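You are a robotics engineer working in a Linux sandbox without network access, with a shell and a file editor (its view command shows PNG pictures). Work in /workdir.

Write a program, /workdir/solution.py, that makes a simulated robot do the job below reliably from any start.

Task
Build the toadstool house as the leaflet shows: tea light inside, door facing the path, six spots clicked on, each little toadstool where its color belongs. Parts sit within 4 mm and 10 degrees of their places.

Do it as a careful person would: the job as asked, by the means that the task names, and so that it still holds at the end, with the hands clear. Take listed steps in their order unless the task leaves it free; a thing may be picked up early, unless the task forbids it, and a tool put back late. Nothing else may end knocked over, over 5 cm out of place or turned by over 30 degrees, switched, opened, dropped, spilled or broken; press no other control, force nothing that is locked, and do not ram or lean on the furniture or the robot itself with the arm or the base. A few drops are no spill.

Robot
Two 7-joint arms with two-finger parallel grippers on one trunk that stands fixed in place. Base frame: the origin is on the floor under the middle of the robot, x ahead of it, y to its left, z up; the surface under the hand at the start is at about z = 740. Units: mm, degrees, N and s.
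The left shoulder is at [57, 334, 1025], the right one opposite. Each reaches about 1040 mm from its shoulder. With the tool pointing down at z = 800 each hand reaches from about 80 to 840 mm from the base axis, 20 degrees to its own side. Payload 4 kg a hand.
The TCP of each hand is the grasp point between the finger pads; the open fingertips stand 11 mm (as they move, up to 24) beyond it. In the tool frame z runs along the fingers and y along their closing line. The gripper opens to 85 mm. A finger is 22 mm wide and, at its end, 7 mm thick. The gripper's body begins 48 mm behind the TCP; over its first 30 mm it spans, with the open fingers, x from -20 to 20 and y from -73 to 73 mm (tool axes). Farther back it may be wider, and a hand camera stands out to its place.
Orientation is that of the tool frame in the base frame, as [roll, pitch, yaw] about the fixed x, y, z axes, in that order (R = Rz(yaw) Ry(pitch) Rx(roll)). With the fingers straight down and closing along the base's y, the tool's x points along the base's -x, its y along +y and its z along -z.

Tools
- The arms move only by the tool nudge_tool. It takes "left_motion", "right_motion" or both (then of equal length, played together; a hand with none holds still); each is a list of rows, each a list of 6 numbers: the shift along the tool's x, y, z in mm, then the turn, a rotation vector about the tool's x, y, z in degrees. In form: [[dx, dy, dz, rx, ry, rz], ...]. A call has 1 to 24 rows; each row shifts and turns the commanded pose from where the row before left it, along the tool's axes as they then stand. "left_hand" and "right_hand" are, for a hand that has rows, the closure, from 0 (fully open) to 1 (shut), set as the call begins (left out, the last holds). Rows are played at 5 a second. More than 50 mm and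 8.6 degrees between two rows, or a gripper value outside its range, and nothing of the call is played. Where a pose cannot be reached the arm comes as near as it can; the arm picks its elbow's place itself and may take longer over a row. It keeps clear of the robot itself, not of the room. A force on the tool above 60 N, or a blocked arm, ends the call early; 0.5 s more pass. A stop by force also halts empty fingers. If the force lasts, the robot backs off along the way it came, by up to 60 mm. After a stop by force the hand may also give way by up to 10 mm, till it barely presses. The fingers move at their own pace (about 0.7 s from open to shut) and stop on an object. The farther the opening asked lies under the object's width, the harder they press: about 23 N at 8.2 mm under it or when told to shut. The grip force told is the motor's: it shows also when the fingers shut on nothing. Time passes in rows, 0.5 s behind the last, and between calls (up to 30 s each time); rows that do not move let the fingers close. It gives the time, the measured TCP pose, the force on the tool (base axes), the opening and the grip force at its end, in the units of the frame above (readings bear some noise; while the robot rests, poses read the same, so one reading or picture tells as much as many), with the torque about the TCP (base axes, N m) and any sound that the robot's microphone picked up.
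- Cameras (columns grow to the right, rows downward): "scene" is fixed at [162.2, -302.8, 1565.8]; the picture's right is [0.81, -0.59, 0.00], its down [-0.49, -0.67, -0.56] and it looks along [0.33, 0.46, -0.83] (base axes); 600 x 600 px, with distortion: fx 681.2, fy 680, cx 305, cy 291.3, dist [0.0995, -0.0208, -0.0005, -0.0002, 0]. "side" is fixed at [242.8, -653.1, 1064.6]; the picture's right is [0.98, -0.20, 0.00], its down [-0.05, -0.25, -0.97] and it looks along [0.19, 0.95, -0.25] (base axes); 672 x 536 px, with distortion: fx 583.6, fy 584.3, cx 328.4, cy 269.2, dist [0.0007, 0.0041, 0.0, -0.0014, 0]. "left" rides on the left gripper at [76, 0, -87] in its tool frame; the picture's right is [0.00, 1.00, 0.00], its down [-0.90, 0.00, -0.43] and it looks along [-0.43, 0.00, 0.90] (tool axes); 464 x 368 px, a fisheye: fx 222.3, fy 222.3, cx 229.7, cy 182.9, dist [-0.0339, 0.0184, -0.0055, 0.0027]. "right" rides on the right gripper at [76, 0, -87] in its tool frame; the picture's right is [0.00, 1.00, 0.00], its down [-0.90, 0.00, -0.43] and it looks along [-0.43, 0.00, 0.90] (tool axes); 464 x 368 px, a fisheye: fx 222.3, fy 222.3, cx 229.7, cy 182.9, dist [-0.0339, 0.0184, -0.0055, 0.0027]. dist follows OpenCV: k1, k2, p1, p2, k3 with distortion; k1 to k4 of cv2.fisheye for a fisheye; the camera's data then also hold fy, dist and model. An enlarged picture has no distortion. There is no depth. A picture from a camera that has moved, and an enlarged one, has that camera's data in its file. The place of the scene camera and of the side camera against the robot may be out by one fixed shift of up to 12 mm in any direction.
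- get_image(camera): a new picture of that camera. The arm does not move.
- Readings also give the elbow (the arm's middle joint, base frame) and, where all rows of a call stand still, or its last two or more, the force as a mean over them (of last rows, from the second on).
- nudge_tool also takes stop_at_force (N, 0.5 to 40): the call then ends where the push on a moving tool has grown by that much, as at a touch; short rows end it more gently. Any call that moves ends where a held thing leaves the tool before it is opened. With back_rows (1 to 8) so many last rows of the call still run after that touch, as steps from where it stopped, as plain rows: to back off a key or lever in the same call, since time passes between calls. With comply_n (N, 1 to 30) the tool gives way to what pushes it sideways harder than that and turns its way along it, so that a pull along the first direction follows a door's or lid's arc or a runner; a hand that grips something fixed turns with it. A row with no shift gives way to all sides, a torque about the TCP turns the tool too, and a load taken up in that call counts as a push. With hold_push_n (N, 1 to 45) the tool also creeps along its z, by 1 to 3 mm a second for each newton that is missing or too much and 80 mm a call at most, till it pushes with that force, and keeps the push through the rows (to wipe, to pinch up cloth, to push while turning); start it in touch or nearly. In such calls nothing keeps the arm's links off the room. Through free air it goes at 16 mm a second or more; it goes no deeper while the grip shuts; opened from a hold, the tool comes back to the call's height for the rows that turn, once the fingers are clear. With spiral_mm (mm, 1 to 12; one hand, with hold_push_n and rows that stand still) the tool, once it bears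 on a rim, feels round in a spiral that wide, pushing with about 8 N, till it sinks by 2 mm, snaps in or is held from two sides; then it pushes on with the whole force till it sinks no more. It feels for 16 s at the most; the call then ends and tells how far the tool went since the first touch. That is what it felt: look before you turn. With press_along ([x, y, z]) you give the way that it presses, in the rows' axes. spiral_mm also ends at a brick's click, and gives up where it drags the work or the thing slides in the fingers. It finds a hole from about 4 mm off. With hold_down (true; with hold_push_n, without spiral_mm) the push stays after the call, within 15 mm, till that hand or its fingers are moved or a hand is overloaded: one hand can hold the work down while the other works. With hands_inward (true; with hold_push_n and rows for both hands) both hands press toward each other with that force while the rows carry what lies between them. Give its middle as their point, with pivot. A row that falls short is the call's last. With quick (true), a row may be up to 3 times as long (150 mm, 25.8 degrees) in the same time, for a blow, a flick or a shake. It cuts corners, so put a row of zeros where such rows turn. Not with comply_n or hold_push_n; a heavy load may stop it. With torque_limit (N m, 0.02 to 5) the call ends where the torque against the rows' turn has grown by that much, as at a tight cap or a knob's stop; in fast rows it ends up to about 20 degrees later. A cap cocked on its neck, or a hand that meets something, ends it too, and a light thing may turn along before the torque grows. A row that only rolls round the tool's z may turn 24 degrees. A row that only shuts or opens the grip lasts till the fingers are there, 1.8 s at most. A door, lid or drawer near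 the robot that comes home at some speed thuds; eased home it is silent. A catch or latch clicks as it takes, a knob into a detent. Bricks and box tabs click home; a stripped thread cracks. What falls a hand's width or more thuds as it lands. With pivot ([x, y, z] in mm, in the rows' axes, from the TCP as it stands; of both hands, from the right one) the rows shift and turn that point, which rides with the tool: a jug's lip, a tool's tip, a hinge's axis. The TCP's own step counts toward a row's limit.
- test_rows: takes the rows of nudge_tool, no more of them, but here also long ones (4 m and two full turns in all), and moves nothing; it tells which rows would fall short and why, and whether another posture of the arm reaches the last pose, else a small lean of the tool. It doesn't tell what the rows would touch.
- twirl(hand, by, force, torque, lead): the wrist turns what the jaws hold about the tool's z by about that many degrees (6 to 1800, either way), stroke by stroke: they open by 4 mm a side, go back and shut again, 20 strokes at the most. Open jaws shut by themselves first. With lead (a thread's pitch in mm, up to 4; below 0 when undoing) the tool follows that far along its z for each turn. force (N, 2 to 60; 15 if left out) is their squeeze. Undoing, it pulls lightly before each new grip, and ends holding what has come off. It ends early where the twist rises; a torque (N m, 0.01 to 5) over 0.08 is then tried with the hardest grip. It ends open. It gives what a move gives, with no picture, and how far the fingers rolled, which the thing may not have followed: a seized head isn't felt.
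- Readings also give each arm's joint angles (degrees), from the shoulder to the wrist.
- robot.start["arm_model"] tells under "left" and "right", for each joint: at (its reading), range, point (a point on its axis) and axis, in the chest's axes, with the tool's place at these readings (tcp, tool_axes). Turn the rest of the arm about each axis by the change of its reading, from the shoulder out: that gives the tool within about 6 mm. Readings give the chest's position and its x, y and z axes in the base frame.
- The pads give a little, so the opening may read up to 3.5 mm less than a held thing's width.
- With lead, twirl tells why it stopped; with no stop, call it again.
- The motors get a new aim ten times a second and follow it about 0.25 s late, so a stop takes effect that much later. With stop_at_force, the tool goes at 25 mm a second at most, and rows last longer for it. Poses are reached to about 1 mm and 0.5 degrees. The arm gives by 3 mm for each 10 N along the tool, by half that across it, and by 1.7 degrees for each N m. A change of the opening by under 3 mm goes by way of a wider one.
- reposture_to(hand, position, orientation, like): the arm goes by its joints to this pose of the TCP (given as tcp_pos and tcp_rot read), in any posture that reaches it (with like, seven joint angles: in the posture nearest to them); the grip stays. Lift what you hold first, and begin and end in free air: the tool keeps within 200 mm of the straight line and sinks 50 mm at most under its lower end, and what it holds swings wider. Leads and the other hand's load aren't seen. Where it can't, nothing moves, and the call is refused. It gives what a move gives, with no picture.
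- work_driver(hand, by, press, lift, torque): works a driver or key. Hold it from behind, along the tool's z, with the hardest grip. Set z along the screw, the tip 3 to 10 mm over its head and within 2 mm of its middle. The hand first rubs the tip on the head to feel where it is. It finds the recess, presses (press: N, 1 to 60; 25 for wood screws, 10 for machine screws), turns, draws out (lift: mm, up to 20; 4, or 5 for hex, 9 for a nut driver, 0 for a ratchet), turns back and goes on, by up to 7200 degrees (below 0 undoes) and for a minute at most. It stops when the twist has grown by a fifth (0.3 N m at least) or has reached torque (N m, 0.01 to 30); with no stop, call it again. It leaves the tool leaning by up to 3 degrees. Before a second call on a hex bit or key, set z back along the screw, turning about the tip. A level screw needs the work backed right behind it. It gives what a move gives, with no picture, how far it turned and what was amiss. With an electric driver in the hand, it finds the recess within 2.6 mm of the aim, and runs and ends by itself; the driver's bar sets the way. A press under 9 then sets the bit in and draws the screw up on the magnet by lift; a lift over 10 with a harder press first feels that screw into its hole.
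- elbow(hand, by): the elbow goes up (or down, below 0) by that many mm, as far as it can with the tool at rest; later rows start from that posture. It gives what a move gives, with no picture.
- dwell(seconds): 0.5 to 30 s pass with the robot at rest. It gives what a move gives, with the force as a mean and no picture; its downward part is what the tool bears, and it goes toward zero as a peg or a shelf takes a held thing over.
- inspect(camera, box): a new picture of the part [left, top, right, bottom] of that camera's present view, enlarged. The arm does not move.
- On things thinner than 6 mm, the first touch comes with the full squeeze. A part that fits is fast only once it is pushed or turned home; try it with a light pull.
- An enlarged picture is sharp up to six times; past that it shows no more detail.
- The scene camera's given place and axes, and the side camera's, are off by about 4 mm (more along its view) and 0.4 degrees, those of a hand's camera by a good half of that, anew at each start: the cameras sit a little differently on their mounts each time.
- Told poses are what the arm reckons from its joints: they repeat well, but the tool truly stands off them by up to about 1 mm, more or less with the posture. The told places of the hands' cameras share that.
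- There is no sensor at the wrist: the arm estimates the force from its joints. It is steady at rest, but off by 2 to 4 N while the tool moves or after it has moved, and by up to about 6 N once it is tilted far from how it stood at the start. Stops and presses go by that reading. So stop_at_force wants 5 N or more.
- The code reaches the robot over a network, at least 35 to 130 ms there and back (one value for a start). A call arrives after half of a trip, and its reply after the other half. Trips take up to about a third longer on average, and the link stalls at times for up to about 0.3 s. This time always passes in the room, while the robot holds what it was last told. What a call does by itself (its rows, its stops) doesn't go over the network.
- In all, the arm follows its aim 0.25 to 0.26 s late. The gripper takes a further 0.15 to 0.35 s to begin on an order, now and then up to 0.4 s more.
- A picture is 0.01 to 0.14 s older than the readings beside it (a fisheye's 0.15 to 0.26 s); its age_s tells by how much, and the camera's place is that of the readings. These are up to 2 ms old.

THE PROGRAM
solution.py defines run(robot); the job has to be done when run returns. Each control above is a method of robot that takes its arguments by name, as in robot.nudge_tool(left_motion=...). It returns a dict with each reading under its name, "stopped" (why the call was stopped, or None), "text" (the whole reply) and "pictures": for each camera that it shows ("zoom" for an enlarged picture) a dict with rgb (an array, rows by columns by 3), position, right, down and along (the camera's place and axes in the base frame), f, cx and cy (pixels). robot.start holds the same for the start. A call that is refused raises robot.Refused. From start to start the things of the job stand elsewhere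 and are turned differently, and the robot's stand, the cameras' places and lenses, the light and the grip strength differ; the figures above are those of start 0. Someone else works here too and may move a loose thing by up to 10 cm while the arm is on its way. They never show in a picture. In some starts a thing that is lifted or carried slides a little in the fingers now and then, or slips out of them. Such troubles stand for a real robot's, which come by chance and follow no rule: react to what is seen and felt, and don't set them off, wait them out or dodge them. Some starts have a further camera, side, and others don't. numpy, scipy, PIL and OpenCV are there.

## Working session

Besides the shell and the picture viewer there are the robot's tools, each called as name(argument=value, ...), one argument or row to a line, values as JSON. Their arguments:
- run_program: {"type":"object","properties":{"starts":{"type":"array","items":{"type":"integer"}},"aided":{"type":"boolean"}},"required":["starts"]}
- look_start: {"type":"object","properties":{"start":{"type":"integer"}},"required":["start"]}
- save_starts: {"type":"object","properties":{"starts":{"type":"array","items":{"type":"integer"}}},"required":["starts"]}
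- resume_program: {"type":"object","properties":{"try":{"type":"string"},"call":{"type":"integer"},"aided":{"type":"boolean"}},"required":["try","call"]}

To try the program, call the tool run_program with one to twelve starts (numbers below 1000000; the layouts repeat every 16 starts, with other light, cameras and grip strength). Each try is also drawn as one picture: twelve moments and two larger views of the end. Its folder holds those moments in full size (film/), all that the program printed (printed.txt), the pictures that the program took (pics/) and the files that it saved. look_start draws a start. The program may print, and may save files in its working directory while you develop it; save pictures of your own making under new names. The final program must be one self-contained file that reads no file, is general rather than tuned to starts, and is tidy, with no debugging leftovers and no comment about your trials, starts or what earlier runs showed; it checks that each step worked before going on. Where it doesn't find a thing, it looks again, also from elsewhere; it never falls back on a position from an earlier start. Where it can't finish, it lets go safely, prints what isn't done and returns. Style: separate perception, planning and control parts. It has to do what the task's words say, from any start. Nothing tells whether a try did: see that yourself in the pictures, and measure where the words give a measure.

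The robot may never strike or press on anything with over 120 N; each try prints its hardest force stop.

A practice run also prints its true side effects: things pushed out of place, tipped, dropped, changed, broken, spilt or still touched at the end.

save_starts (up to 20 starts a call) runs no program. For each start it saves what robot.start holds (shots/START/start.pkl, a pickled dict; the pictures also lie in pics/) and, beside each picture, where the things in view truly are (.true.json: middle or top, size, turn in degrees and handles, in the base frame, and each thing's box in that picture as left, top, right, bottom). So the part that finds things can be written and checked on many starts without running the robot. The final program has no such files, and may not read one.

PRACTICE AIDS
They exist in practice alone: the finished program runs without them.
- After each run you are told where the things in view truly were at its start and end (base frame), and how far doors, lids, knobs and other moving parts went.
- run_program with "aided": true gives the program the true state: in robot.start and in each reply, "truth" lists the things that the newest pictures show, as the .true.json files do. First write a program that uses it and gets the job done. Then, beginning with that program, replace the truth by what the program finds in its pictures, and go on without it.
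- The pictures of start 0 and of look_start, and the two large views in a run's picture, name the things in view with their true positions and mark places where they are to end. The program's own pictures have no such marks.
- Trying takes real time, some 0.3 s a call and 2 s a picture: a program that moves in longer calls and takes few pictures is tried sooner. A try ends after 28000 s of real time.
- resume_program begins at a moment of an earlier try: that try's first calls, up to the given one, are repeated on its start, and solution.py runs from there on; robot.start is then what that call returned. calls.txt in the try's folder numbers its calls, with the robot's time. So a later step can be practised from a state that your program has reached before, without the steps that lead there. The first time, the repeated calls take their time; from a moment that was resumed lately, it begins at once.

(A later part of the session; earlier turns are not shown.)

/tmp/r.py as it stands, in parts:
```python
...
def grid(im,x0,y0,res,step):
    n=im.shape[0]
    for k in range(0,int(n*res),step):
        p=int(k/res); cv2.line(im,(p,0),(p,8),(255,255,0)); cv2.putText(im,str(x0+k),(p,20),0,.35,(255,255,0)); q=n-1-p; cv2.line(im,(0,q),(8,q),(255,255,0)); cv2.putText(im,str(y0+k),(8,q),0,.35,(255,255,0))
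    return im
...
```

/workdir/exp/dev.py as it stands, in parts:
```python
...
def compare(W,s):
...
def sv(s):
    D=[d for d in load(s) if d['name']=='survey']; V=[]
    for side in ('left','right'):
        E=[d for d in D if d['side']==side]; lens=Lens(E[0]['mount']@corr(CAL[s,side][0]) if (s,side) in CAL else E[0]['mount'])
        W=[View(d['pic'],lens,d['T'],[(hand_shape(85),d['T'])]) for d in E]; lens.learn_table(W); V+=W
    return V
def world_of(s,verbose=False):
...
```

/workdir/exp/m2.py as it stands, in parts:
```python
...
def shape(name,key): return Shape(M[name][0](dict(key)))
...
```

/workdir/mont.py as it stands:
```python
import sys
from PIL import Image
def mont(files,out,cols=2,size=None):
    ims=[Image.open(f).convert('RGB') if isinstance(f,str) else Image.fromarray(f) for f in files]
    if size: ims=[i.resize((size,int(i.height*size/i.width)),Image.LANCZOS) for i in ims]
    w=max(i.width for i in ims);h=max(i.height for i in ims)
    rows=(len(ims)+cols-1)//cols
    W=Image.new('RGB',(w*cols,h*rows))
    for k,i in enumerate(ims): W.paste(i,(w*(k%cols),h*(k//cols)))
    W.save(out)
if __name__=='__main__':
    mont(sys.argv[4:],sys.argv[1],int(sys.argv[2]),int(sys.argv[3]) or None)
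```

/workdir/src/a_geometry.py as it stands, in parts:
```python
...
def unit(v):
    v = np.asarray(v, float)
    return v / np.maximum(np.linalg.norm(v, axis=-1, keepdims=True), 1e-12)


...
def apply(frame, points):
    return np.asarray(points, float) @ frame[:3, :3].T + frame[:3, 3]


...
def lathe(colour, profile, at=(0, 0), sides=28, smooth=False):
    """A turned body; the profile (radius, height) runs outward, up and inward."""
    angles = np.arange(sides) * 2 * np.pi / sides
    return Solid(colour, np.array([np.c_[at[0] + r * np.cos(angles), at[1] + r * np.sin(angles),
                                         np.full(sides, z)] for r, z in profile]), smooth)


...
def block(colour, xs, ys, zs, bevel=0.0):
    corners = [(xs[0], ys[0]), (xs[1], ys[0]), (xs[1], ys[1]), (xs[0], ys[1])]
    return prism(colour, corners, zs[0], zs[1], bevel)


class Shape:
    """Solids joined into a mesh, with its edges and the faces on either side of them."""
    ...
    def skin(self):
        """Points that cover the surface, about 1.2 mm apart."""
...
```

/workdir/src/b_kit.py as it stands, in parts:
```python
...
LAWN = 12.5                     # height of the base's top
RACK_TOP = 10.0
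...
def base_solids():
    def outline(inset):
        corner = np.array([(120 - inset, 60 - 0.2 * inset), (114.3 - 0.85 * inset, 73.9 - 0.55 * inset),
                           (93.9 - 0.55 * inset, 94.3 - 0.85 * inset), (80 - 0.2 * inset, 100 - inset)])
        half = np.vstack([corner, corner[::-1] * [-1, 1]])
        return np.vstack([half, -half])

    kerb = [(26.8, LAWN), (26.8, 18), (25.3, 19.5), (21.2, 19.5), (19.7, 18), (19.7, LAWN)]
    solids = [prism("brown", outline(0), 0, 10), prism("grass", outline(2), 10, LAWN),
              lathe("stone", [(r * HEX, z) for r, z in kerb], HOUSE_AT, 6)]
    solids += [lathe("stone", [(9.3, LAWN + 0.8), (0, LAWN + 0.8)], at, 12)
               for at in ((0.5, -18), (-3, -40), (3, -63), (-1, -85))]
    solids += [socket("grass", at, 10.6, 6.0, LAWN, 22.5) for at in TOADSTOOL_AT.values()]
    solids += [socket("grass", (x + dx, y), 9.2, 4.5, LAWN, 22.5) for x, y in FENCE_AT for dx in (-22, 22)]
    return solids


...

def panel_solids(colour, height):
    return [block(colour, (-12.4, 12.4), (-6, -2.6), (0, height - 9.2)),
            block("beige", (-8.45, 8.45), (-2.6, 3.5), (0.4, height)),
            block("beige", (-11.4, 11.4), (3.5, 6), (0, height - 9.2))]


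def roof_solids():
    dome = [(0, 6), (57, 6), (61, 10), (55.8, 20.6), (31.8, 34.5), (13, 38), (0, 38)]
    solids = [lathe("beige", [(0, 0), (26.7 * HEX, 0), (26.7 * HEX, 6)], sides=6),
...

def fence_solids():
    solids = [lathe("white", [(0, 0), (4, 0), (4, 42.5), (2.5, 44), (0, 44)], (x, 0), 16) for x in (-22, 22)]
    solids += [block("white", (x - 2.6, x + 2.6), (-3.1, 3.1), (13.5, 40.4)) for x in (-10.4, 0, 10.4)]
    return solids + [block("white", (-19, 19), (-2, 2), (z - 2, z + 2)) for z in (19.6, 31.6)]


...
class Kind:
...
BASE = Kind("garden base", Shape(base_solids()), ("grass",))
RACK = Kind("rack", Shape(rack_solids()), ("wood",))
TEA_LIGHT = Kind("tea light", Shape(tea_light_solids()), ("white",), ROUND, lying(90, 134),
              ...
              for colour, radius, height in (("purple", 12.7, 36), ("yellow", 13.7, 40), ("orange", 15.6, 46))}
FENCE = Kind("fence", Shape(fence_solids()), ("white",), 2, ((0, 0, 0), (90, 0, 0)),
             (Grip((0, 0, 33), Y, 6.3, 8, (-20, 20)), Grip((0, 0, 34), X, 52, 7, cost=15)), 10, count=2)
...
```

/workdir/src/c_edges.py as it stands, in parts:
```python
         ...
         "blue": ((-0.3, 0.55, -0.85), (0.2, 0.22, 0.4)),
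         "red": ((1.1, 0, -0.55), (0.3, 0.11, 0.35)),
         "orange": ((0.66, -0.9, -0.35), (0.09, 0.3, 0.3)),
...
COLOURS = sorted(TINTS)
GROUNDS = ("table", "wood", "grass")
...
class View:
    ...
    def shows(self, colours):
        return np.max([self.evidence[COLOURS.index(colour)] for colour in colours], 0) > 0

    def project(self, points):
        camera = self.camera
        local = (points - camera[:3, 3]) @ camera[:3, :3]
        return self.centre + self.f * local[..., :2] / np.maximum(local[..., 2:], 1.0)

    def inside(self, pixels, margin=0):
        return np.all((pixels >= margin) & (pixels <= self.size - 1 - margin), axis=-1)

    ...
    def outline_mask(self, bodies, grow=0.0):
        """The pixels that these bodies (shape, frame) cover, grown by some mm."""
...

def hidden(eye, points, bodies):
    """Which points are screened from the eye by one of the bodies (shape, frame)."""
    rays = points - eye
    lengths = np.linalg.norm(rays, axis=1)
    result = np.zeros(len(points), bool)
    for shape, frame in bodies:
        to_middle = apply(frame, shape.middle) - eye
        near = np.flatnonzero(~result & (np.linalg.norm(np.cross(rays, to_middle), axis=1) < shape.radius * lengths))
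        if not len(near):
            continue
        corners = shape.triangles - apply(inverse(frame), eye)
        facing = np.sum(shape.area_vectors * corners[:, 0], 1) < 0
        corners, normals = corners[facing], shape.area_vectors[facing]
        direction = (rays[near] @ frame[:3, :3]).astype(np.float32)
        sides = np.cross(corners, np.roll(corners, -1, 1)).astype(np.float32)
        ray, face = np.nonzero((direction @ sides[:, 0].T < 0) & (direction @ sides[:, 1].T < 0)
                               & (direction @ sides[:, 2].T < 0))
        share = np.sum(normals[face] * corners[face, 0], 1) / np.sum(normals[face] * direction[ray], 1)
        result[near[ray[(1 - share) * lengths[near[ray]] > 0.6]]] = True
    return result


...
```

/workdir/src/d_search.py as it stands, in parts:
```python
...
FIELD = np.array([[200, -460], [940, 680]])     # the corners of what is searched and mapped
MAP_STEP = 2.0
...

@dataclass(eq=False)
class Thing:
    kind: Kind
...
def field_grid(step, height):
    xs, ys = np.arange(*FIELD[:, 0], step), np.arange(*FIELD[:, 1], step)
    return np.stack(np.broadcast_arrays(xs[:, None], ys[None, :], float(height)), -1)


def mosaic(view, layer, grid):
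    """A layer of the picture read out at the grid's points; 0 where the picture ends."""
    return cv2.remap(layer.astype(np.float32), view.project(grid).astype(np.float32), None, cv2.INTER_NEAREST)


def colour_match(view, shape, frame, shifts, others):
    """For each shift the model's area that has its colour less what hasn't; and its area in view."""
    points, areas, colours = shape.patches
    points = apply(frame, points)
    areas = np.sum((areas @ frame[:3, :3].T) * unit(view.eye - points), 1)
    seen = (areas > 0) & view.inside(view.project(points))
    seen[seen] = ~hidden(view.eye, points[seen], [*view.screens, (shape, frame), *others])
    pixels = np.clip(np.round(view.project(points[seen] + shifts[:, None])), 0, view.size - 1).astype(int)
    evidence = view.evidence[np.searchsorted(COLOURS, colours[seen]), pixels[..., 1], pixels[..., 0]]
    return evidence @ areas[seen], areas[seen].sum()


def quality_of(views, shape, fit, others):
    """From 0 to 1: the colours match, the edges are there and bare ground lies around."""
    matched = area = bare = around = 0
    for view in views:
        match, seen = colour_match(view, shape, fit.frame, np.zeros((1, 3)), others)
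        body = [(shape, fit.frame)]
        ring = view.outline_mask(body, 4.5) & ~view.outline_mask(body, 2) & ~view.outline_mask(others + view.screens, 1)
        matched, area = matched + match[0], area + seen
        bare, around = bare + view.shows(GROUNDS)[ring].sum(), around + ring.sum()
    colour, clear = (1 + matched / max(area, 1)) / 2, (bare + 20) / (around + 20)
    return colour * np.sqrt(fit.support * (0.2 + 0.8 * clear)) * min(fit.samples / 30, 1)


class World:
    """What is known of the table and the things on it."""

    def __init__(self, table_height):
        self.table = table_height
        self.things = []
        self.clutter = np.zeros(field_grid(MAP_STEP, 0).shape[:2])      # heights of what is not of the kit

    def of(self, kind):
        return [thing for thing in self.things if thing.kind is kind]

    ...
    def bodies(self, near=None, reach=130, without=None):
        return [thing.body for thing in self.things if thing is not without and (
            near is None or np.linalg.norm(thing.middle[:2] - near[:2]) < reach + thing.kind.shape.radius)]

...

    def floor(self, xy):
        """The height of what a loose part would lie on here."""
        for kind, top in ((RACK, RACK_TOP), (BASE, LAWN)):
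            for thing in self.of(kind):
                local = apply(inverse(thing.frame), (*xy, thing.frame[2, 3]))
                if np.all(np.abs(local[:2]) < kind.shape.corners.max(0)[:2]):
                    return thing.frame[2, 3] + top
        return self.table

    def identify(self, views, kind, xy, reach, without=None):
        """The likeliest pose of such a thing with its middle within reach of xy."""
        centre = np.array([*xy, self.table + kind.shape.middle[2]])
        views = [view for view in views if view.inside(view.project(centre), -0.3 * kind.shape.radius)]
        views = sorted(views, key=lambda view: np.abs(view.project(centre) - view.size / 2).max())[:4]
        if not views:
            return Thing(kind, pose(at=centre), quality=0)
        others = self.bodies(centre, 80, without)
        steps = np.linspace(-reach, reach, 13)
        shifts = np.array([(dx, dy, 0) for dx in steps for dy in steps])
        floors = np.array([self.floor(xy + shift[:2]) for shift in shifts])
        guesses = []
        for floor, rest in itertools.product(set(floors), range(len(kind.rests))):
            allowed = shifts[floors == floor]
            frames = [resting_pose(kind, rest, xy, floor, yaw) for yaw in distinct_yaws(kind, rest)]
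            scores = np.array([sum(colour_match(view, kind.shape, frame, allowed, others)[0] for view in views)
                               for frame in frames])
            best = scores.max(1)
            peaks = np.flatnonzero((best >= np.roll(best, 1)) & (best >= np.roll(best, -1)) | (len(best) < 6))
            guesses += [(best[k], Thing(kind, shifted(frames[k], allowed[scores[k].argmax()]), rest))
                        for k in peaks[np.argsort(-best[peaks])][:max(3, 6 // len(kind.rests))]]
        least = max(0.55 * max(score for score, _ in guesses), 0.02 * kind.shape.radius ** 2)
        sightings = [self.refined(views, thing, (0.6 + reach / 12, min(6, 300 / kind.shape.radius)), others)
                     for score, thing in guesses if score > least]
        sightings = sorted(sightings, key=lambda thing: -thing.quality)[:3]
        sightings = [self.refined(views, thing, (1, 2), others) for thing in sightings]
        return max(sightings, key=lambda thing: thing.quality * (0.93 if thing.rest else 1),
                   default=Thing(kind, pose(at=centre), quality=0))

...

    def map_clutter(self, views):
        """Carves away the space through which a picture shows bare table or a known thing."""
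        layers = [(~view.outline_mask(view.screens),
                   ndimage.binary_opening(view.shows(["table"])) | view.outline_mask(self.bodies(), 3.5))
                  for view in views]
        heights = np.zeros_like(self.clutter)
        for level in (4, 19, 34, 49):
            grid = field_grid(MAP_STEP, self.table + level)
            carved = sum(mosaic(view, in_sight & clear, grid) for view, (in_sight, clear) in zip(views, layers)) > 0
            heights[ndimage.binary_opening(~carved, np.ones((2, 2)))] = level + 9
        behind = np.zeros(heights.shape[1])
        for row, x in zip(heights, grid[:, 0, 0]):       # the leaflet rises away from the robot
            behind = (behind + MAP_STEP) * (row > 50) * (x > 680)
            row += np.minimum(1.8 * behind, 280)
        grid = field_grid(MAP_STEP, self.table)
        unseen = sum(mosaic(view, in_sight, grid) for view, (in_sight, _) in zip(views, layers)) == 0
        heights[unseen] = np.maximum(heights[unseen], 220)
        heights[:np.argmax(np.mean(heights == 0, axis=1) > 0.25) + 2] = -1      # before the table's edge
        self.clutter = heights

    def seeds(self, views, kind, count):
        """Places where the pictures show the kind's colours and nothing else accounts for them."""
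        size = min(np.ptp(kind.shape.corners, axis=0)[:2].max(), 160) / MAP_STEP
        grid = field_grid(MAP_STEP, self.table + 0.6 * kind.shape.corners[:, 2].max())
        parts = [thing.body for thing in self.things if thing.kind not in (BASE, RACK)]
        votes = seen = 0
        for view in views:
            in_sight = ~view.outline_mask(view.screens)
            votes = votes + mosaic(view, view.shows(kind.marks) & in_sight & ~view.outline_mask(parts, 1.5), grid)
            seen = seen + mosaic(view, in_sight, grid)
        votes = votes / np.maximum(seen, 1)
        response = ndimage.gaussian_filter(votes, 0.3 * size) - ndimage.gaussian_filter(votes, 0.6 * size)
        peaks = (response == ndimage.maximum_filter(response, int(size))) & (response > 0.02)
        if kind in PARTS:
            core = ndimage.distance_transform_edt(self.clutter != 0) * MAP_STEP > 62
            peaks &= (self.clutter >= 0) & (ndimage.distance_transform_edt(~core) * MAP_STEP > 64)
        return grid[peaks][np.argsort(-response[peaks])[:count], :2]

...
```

View /tmp/m2.png

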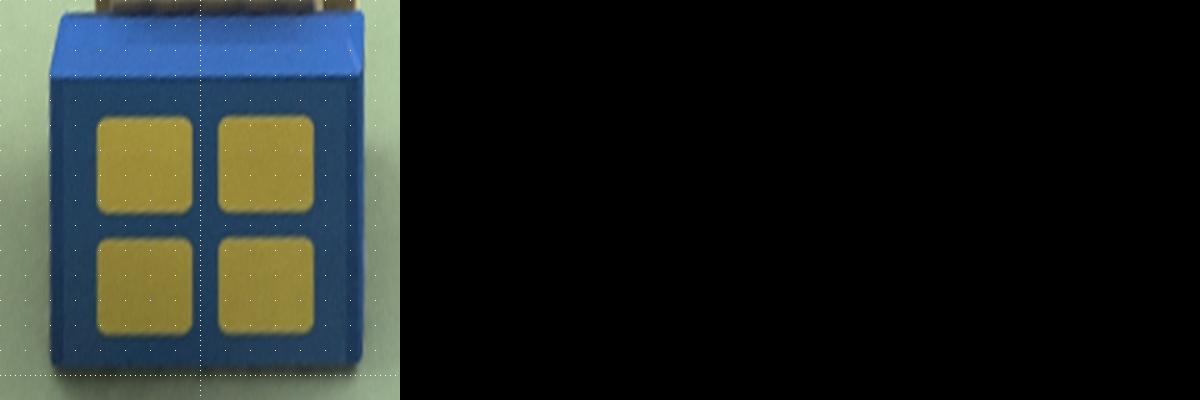

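```bash
cd /workdir; python3 - <<'E'
p='/workdir/src/b_kit.py'
s=open(p).read()
s=s.replace('''def panel_solids(colour, height):
    return [block(colour, (-12.4, 12.4), (-6, -2.6), (0, height - 9.2)),
            block("beige", (-8.45, 8.45), (-2.6, 3.5), (0.4, height)),
            block("beige", (-11.4, 11.4), (3.5, 6), (0, height - 9.2))]
''','''def panel_solids(colour, height):
    solids = [block(colour, (-12.4, 12.4), (-6, -2.6), (0, height - 9.2)),
              block("beige", (-8.45, 8.45), (-2.6, 3.5), (0.4, height)),
              block("beige", (-11.4, 11.4), (3.5, 6), (0, height - 9.2))]
    if colour == "blue":
        solids += [block("pane", (x, x + 7.7), (-6.15, -6), (z, z + 7.7)) for x in (-8.7, 1) for z in (2.9, 12.6)]
    return solids
''')
old=s[s.index('def fence_solids'):s.index('@dataclass\nclass Grip')]
s=s.replace(old,old.replace('"white"','"beige"'))
s=s.replace('Shape(fence_solids()), ("white",)','Shape(fence_solids()), ("beige",)')
s=s.replace('''    solids += [lathe("stone", [(9.3, LAWN + 0.8), (0, LAWN + 0.8)], at, 12)
''','''    solids += [lathe("stone", [(9.3, LAWN + 0.8), (0, LAWN + 0.8)], at, 12)
''')
s=s.replace('''RACK = Kind(''','''STONEWORK = Shape(solid for solid in BASE.shape.solids if solid.colour == "stone")
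RACK = Kind(''')
open(p,'w').write(s)

p='/workdir/src/c_edges.py'
s=open(p).read()
s=s.replace('''         "red": (''','''         "pane": ((0.17, -0.55, -0.2), (0.07, 0.25, 0.4)),
         "red": (''')
s=s.replace('def hidden(eye, points, bodies):','def hidden(eye, points, bodies, slack=0.6):')
s=s.replace('lengths[near[ray]] > 0.6]','lengths[near[ray]] > slack]')
open(p,'w').write(s)

p='/workdir/src/d_search.py'
s=open(p).read()
old=s[s.index('def colour_match'):s.index('class World')]
s=s.replace(old,'''def colour_match(view, shape, frame, shifts, others):
    """For each shift the model's area that has its colour less what hasn't; and its area in view.

    Upright faces take on the colour of the ground, so they count for less.
    """
    points, areas, colours = shape.patches
    points, areas = apply(frame, points), areas @ frame[:3, :3].T
    areas = np.sum(areas * unit(view.eye - points), 1) * (0.25 + 0.75 * unit(areas)[:, 2].clip(0))
    seen = (areas > 0) & view.inside(view.project(points))
    seen[seen] = ~hidden(view.eye, points[seen], [*view.screens, (shape, frame), *others], 0.05)
    pixels = np.clip(np.round(view.project(points[seen] + shifts[:, None])), 0, view.size - 1).astype(int)
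    evidence = view.evidence[np.searchsorted(COLOURS, colours[seen]), pixels[..., 1], pixels[..., 0]]
    return evidence @ areas[seen], areas[seen].sum()


def quality_of(views, shape, fit, others):
    """From 0 to 1: the colours match, the edges are there and, in some view, nothing else adjoins."""
    matched = area = alone = 0
    body = [(shape, fit.frame)]
    for view in views:
        match, seen = colour_match(view, shape, fit.frame, np.zeros((1, 3)), others)
        matched, area = matched + match[0], area + seen
        ring = view.outline_mask(body, 5) & ~view.outline_mask(body, 2) & ~view.outline_mask(view.screens, 1)
        whole = view.inside(view.project(apply(fit.frame, shape.corners))).mean()
        if ring.any() and (whole > 0.9 or shape.radius > 60):
            known = view.outline_mask([other for other in others if other[0].radius < 100], 1.5)
            alone = max(alone, np.mean((view.shows(GROUNDS) | known)[ring]))
    colour = (1 + matched / max(area, 1)) / 2
    return colour * np.sqrt(fit.support) * np.interp(alone, (0.5, 0.95), (0.55, 1)) * min(fit.samples / 30, 1)


''')
old=s[s.index('    def floor(self'):s.index('    def identify')]
s=s.replace(old,'''    def floor(self, xy):
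        """The height of what a loose part would lie on at these places."""
        heights = np.full(np.shape(xy)[:-1], float(self.table))
        for kind, top in ((RACK, RACK_TOP), (BASE, LAWN)):
            for thing in self.of(kind):
                local = (xy - thing.frame[:2, 3]) @ thing.frame[:2, :2]
                heights[np.all(np.abs(local) < kind.shape.corners.max(0)[:2], axis=-1)] = thing.frame[2, 3] + top
        return heights

''')
s=s.replace("floors = np.array([self.floor(xy + shift[:2]) for shift in shifts])","floors = self.floor(xy + shifts[:, :2])")
s=s.replace('''        grid = field_grid(MAP_STEP, self.table + 0.6 * kind.shape.corners[:, 2].max())
        parts = [thing.body for thing in self.things if thing.kind not in (BASE, RACK)]
''','''        grid = field_grid(MAP_STEP, 0.7 * kind.shape.corners[:, 2].max())
        grid[..., 2] += self.floor(grid[..., :2])
        parts = [(STONEWORK, thing.frame) if thing.kind is BASE else thing.body
                 for thing in self.things if thing.kind is not RACK]
''')
open(p,'w').write(s)
E
cat > /tmp/t.py <<'E'
exec(open('/workdir/exp/dev.py').read())
for s in map(int,sys.argv[1:]):
    t=time.time(); W=world_of(s,True)
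    print('\nSTART',s,'%.0fs'%(time.time()-t),compare(W,s))
    im=np.clip(W.clutter*1.2+30,0,255).astype(np.uint8); im=cv2.cvtColor(im,cv2.COLOR_GRAY2BGR); im[W.clutter<0]=(60,0,0)
    for th in W.things:
        q=((apply(th.frame,th.kind.shape.skin[::5])[:,:2]-FIELD[0])/2).astype(int); im[q[:,0],q[:,1]]=(0,120,0) if th.kind in (BASE,RACK) else (0,200,255)
    cv2.imwrite(f'/tmp/w{s}.png',im[::-1,::-1])
E
export OMP_NUM_THREADS=1 OPENBLAS_NUM_THREADS=1; python3 /tmp/t.py 10  > /tmp/o1 2>&1 & python3 /tmp/t.py 5 0 > /tmp/o2 2>&1; wait; cat /tmp/o1 /tmp/o2 | tr -d "'" | grep -v -e purple -e roof -e orange; python3 -c "
import cv2,numpy as np; cv2.imwrite('/tmp/m.png',np.hstack([cv2.imread(f'/tmp/w{s}.png') for s in (10,5,0)]))"
```

```text
garden 3 [0.87 r0 496,104, 0.41 r0 501,90, 0.00 r0 814,-22]
rack 4 [0.80 r0 550,-133, 0.26 r0 427,-421, 0.00 r0 558,562]
 1s wall 10 [0.83 r0 522,321, 0.26 r0 609,-102, 0.00 r0 694,-216]
 3s tea li 12 [0.71 r0 425,333, 0.43 r0 691,-220, 0.35 r1 724,21]
 5s fence 14 [0.87 r0 552,-88, 0.84 r0 567,-175, 0.28 r0 479,-82, 0.26 r0 739,25]
 4s door 12 [0.81 r0 479,-74, 0.57 r1 699,-216, 0.46 r0 734,14]
 1s yellow 1 [0.74 r2 656,-75]
 1s window 14 [0.92 r1 689,-218, 0.77 r0 646,91, 0.50 r0 346,-286, 0.49 r1 732,25]
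 10s chimne 12 [0.71 r0 733,16, 0.44 r1 374,-333, 0.35 r1 790,292]
 3s spot 22 [0.91 r0 385,-114, 0.90 r0 526,-265, 0.89 r0 345,-180, 0.89 r0 343,-285, 0.88 r0 343,185, 0.76 r0 746,106, 0.62 r0 377,-326, 0.38 r1 633,-318]
 7s 
START 10 54s []
garden 2 [0.81 r0 589,108, 0.78 r0 590,109]
rack 4 [0.76 r0 524,-140, 0.17 r0 367,-410, 0.00 r0 508,562]
 1s wall 10 [0.85 r0 330,283, 0.00 r0 378,78, 0.00 r0 540,-190]
 2s tea li 12 [0.74 r0 371,74, 0.56 r1 381,-270, 0.27 r1 339,-120]
 4s fence 11 [0.85 r0 534,-184, 0.76 r0 536,-96, 0.34 r0 392,-281, 0.00 r0 464,-72]
 3s door 12 [0.70 r0 464,-71, 0.47 r1 386,-273, 0.41 r3 383,-166]
 1s yellow 1 [0.78 r0 410,179]
 1s window 14 [0.87 r0 289,-40, 0.76 r3 392,-167, 0.50 r1 383,-277, 0.41 r0 531,-206]
 11s chimne 12 [0.88 r0 380,-281, 0.37 r1 323,-336, 0.31 r1 741,290]
 2s spot 22 [0.94 r0 395,-271, 0.93 r0 648,-269, 0.92 r0 347,205, 0.88 r0 349,131, 0.82 r0 340,-121, 0.65 r1 328,-324, 0.40 r1 743,302, 0.38 r1 745,-101]
 8s 
START 5 52s []
garden 3 [0.85 r0 480,149, 0.45 r0 499,129, 0.00 r0 764,22]
rack 4 [0.73 r0 505,-116, 0.29 r0 361,-379, 0.00 r0 560,-354]
 1s wall 7 [0.87 r0 354,360, 0.00 r0 476,308, 0.00 r0 600,-112]
 2s tea li 12 [0.75 r0 460,309, 0.33 r1 363,-173, 0.25 r1 505,-62]
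 4s fence 14 [0.82 r0 513,-72, 0.73 r0 521,-159, 0.19 r0 601,-100, 0.00 r0 356,-166]
 4s door 12 [0.74 r0 440,-52, 0.44 r0 353,-164, 0.37 r1 759,350]
 1s yellow 1 [0.81 r0 656,99]
 1s window 14 [0.74 r0 651,-40, 0.73 r0 303,39, 0.36 r0 357,-167, 0.34 r1 326,-287]
 10s chimne 12 [0.91 r0 357,-165, 0.33 r1 325,-284, 0.31 r1 753,347]
 3s spot 22 [0.91 r0 292,-63, 0.90 r0 340,-6, 0.84 r0 287,-106, 0.81 r0 345,284, 0.78 r0 316,145, 0.77 r0 328,81, 0.37 r1 328,-283, 0.35 r1 744,344]
 9s 
START 0 54s []
```

View /tmp/m.png

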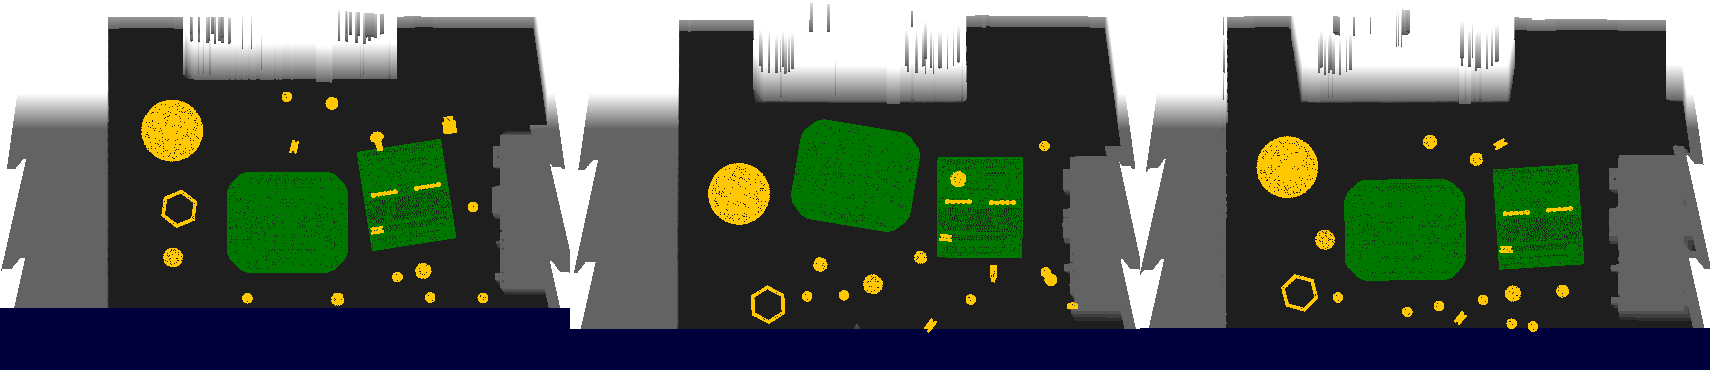

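```bash
cd /workdir; python3 - <<'E'
p='/workdir/src/d_search.py'
s=open(p).read()
old=s[s.index('    def map_clutter'):s.index('    def seeds')]
s=s.replace(old,'''    def map_clutter(self, views):
        """Carves away the space through which a picture shows bare table or a known thing."""
        in_sight = [~view.outline_mask(view.screens) for view in views]
        clear = [ndimage.binary_opening(view.shows(["table"])) | view.outline_mask(self.bodies(), 3.5)
                 for view in views]
        ground = field_grid(MAP_STEP, self.table)
        xs = ground[:, 0, 0]
        bare = sum(mosaic(view, a & b, ground) for view, a, b in zip(views, in_sight, clear)) > 0
        edge = xs[np.argmax(bare.mean(1) > 0.25)] + 4
        heights = np.zeros(bare.shape)
        for level in (4, 19, 34, 49):
            carved = np.zeros(bare.shape, bool)
            for view, a, b in zip(views, in_sight, clear):
                height = view.eye[2] - self.table
                past_edge = view.eye[0] + (xs - view.eye[0]) * height / (height - level) < edge
                carved |= mosaic(view, a & b, ground + Z * level) > 0
                carved |= (mosaic(view, a, ground + Z * level) > 0) & past_edge[:, None]
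            heights[ndimage.binary_opening(~carved, np.ones((2, 2)))] = level + 9
        behind = np.zeros(bare.shape[1])
        for row, tall, x in zip(heights, ndimage.binary_closing(heights > 50, np.ones((7, 7))), xs):
            behind = (behind + MAP_STEP) * tall * (x > 680)         # the leaflet rises away from the robot
            row[tall] = 58 + np.minimum(1.8 * behind[tall], 280)
        unseen = sum(mosaic(view, a, ground) for view, a in zip(views, in_sight)) == 0
        heights[unseen] = np.maximum(heights[unseen], 220)
        heights[xs < edge] = -1
        self.clutter = heights

''')
open(p,'w').write(s)
E
export OMP_NUM_THREADS=1 OPENBLAS_NUM_THREADS=1; python3 /tmp/t.py 5 | tail -3; cat > /tmp/u.py <<'E'
exec(open('/workdir/exp/dev.py').read())
V=sv(5); mont([cv2.imread('/tmp/w5.png')[...,::-1].copy(),V[9].rgb,V[14].rgb],'/tmp/m.png',3,560)
E
python3 /tmp/u.py
```

```text
 3s spot 22 ['0.94 r0 395,-271', '0.93 r0 648,-269', '0.92 r0 347,205', '0.88 r0 349,131', '0.86 r0 274,105', '0.82 r0 340,-121', '0.65 r1 328,-324', '0.40 r1 743,302']
 8s 
START 5 50s []
```

View /tmp/m.png

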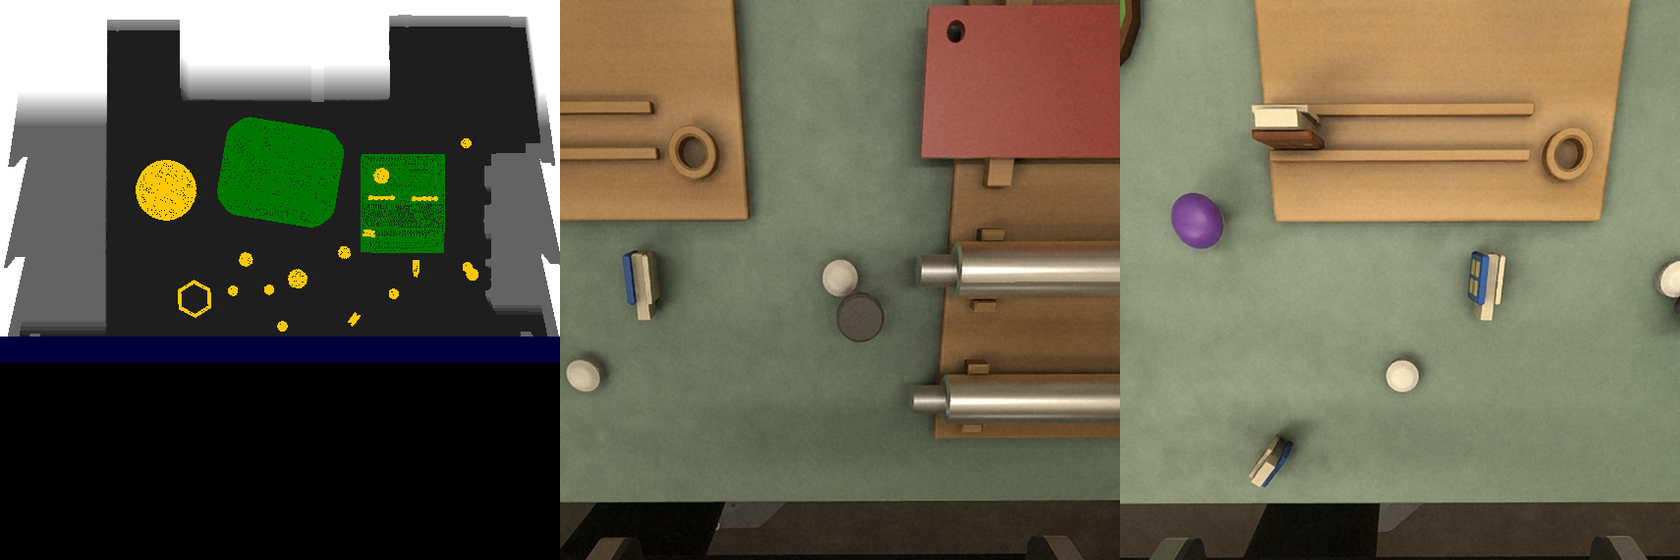

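```bash
cd /workdir
cat src/d_search.py | sed -n 75,135p; ls /tmp/world*.pkl
```

```text
        if ring.any() and (whole > 0.9 or shape.radius > 60):
            known = view.outline_mask([other for other in others if other[0].radius < 100], 1.5)
            alone = max(alone, np.mean((view.shows(GROUNDS) | known)[ring]))
    colour = (1 + matched / max(area, 1)) / 2
    return colour * np.sqrt(fit.support) * np.interp(alone, (0.5, 0.95), (0.55, 1)) * min(fit.samples / 30, 1)


class World:
    """What is known of the table and the things on it."""

    def __init__(self, table_height):
        self.table = table_height
        self.things = []
        self.clutter = np.zeros(field_grid(MAP_STEP, 0).shape[:2])      # heights of what is not of the kit

    def of(self, kind):
        return [thing for thing in self.things if thing.kind is kind]

    def loose(self, kind):
        return [thing for thing in self.of(kind) if thing.on is None]

    def bodies(self, near=None, reach=130, without=None):
        return [thing.body for thing in self.things if thing is not without and (
            near is None or np.linalg.norm(thing.middle[:2] - near[:2]) < reach + thing.kind.shape.radius)]

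    def move(self, thing, frame):
        """Corrects a thing's pose; what is built onto it goes along."""
        change = frame @ inverse(thing.frame)
        for other in self.things:
            if other.on is thing:
                self.move(other, change @ other.frame)
        thing.frame = frame

    def floor(self, xy):
        """The height of what a loose part would lie on at these places."""
        heights = np.full(np.shape(xy)[:-1], float(self.table))
        for kind, top in ((RACK, RACK_TOP), (BASE, LAWN)):
            for thing in self.of(kind):
                local = (xy - thing.frame[:2, 3]) @ thing.frame[:2, :2]
                heights[np.all(np.abs(local) < kind.shape.corners.max(0)[:2], axis=-1)] = thing.frame[2, 3] + top
        return heights

    def identify(self, views, kind, xy, reach, without=None):
        """The likeliest pose of such a thing with its middle within reach of xy."""
        centre = np.array([*xy, self.table + kind.shape.middle[2]])
        views = [view for view in views if view.inside(view.project(centre), -0.3 * kind.shape.radius)]
        views = sorted(views, key=lambda view: np.abs(view.project(centre) - view.size / 2).max())[:4]
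        if not views:
            return Thing(kind, pose(at=centre), quality=0)
        others = self.bodies(centre, 80, without)
        steps = np.linspace(-reach, reach, 13)
        shifts = np.array([(dx, dy, 0) for dx in steps for dy in steps])
        floors = self.floor(xy + shifts[:, :2])
        guesses = []
        for floor, rest in itertools.product(set(floors), range(len(kind.rests))):
            allowed = shifts[floors == floor]
            frames = [resting_pose(kind, rest, xy, floor, yaw) for yaw in distinct_yaws(kind, rest)]
            scores = np.array([sum(colour_match(view, kind.shape, frame, allowed, others)[0] for view in views)
                               for frame in frames])
            best = scores.max(1)
            peaks = np.flatnonzero((best >= np.roll(best, 1)) & (best >= np.roll(best, -1)) | (len(best) < 6))
/tmp/world0.pkl
/tmp/world10.pkl
/tmp/world15.pkl
/tmp/world5.pkl
/tmp/world9.pkl
```

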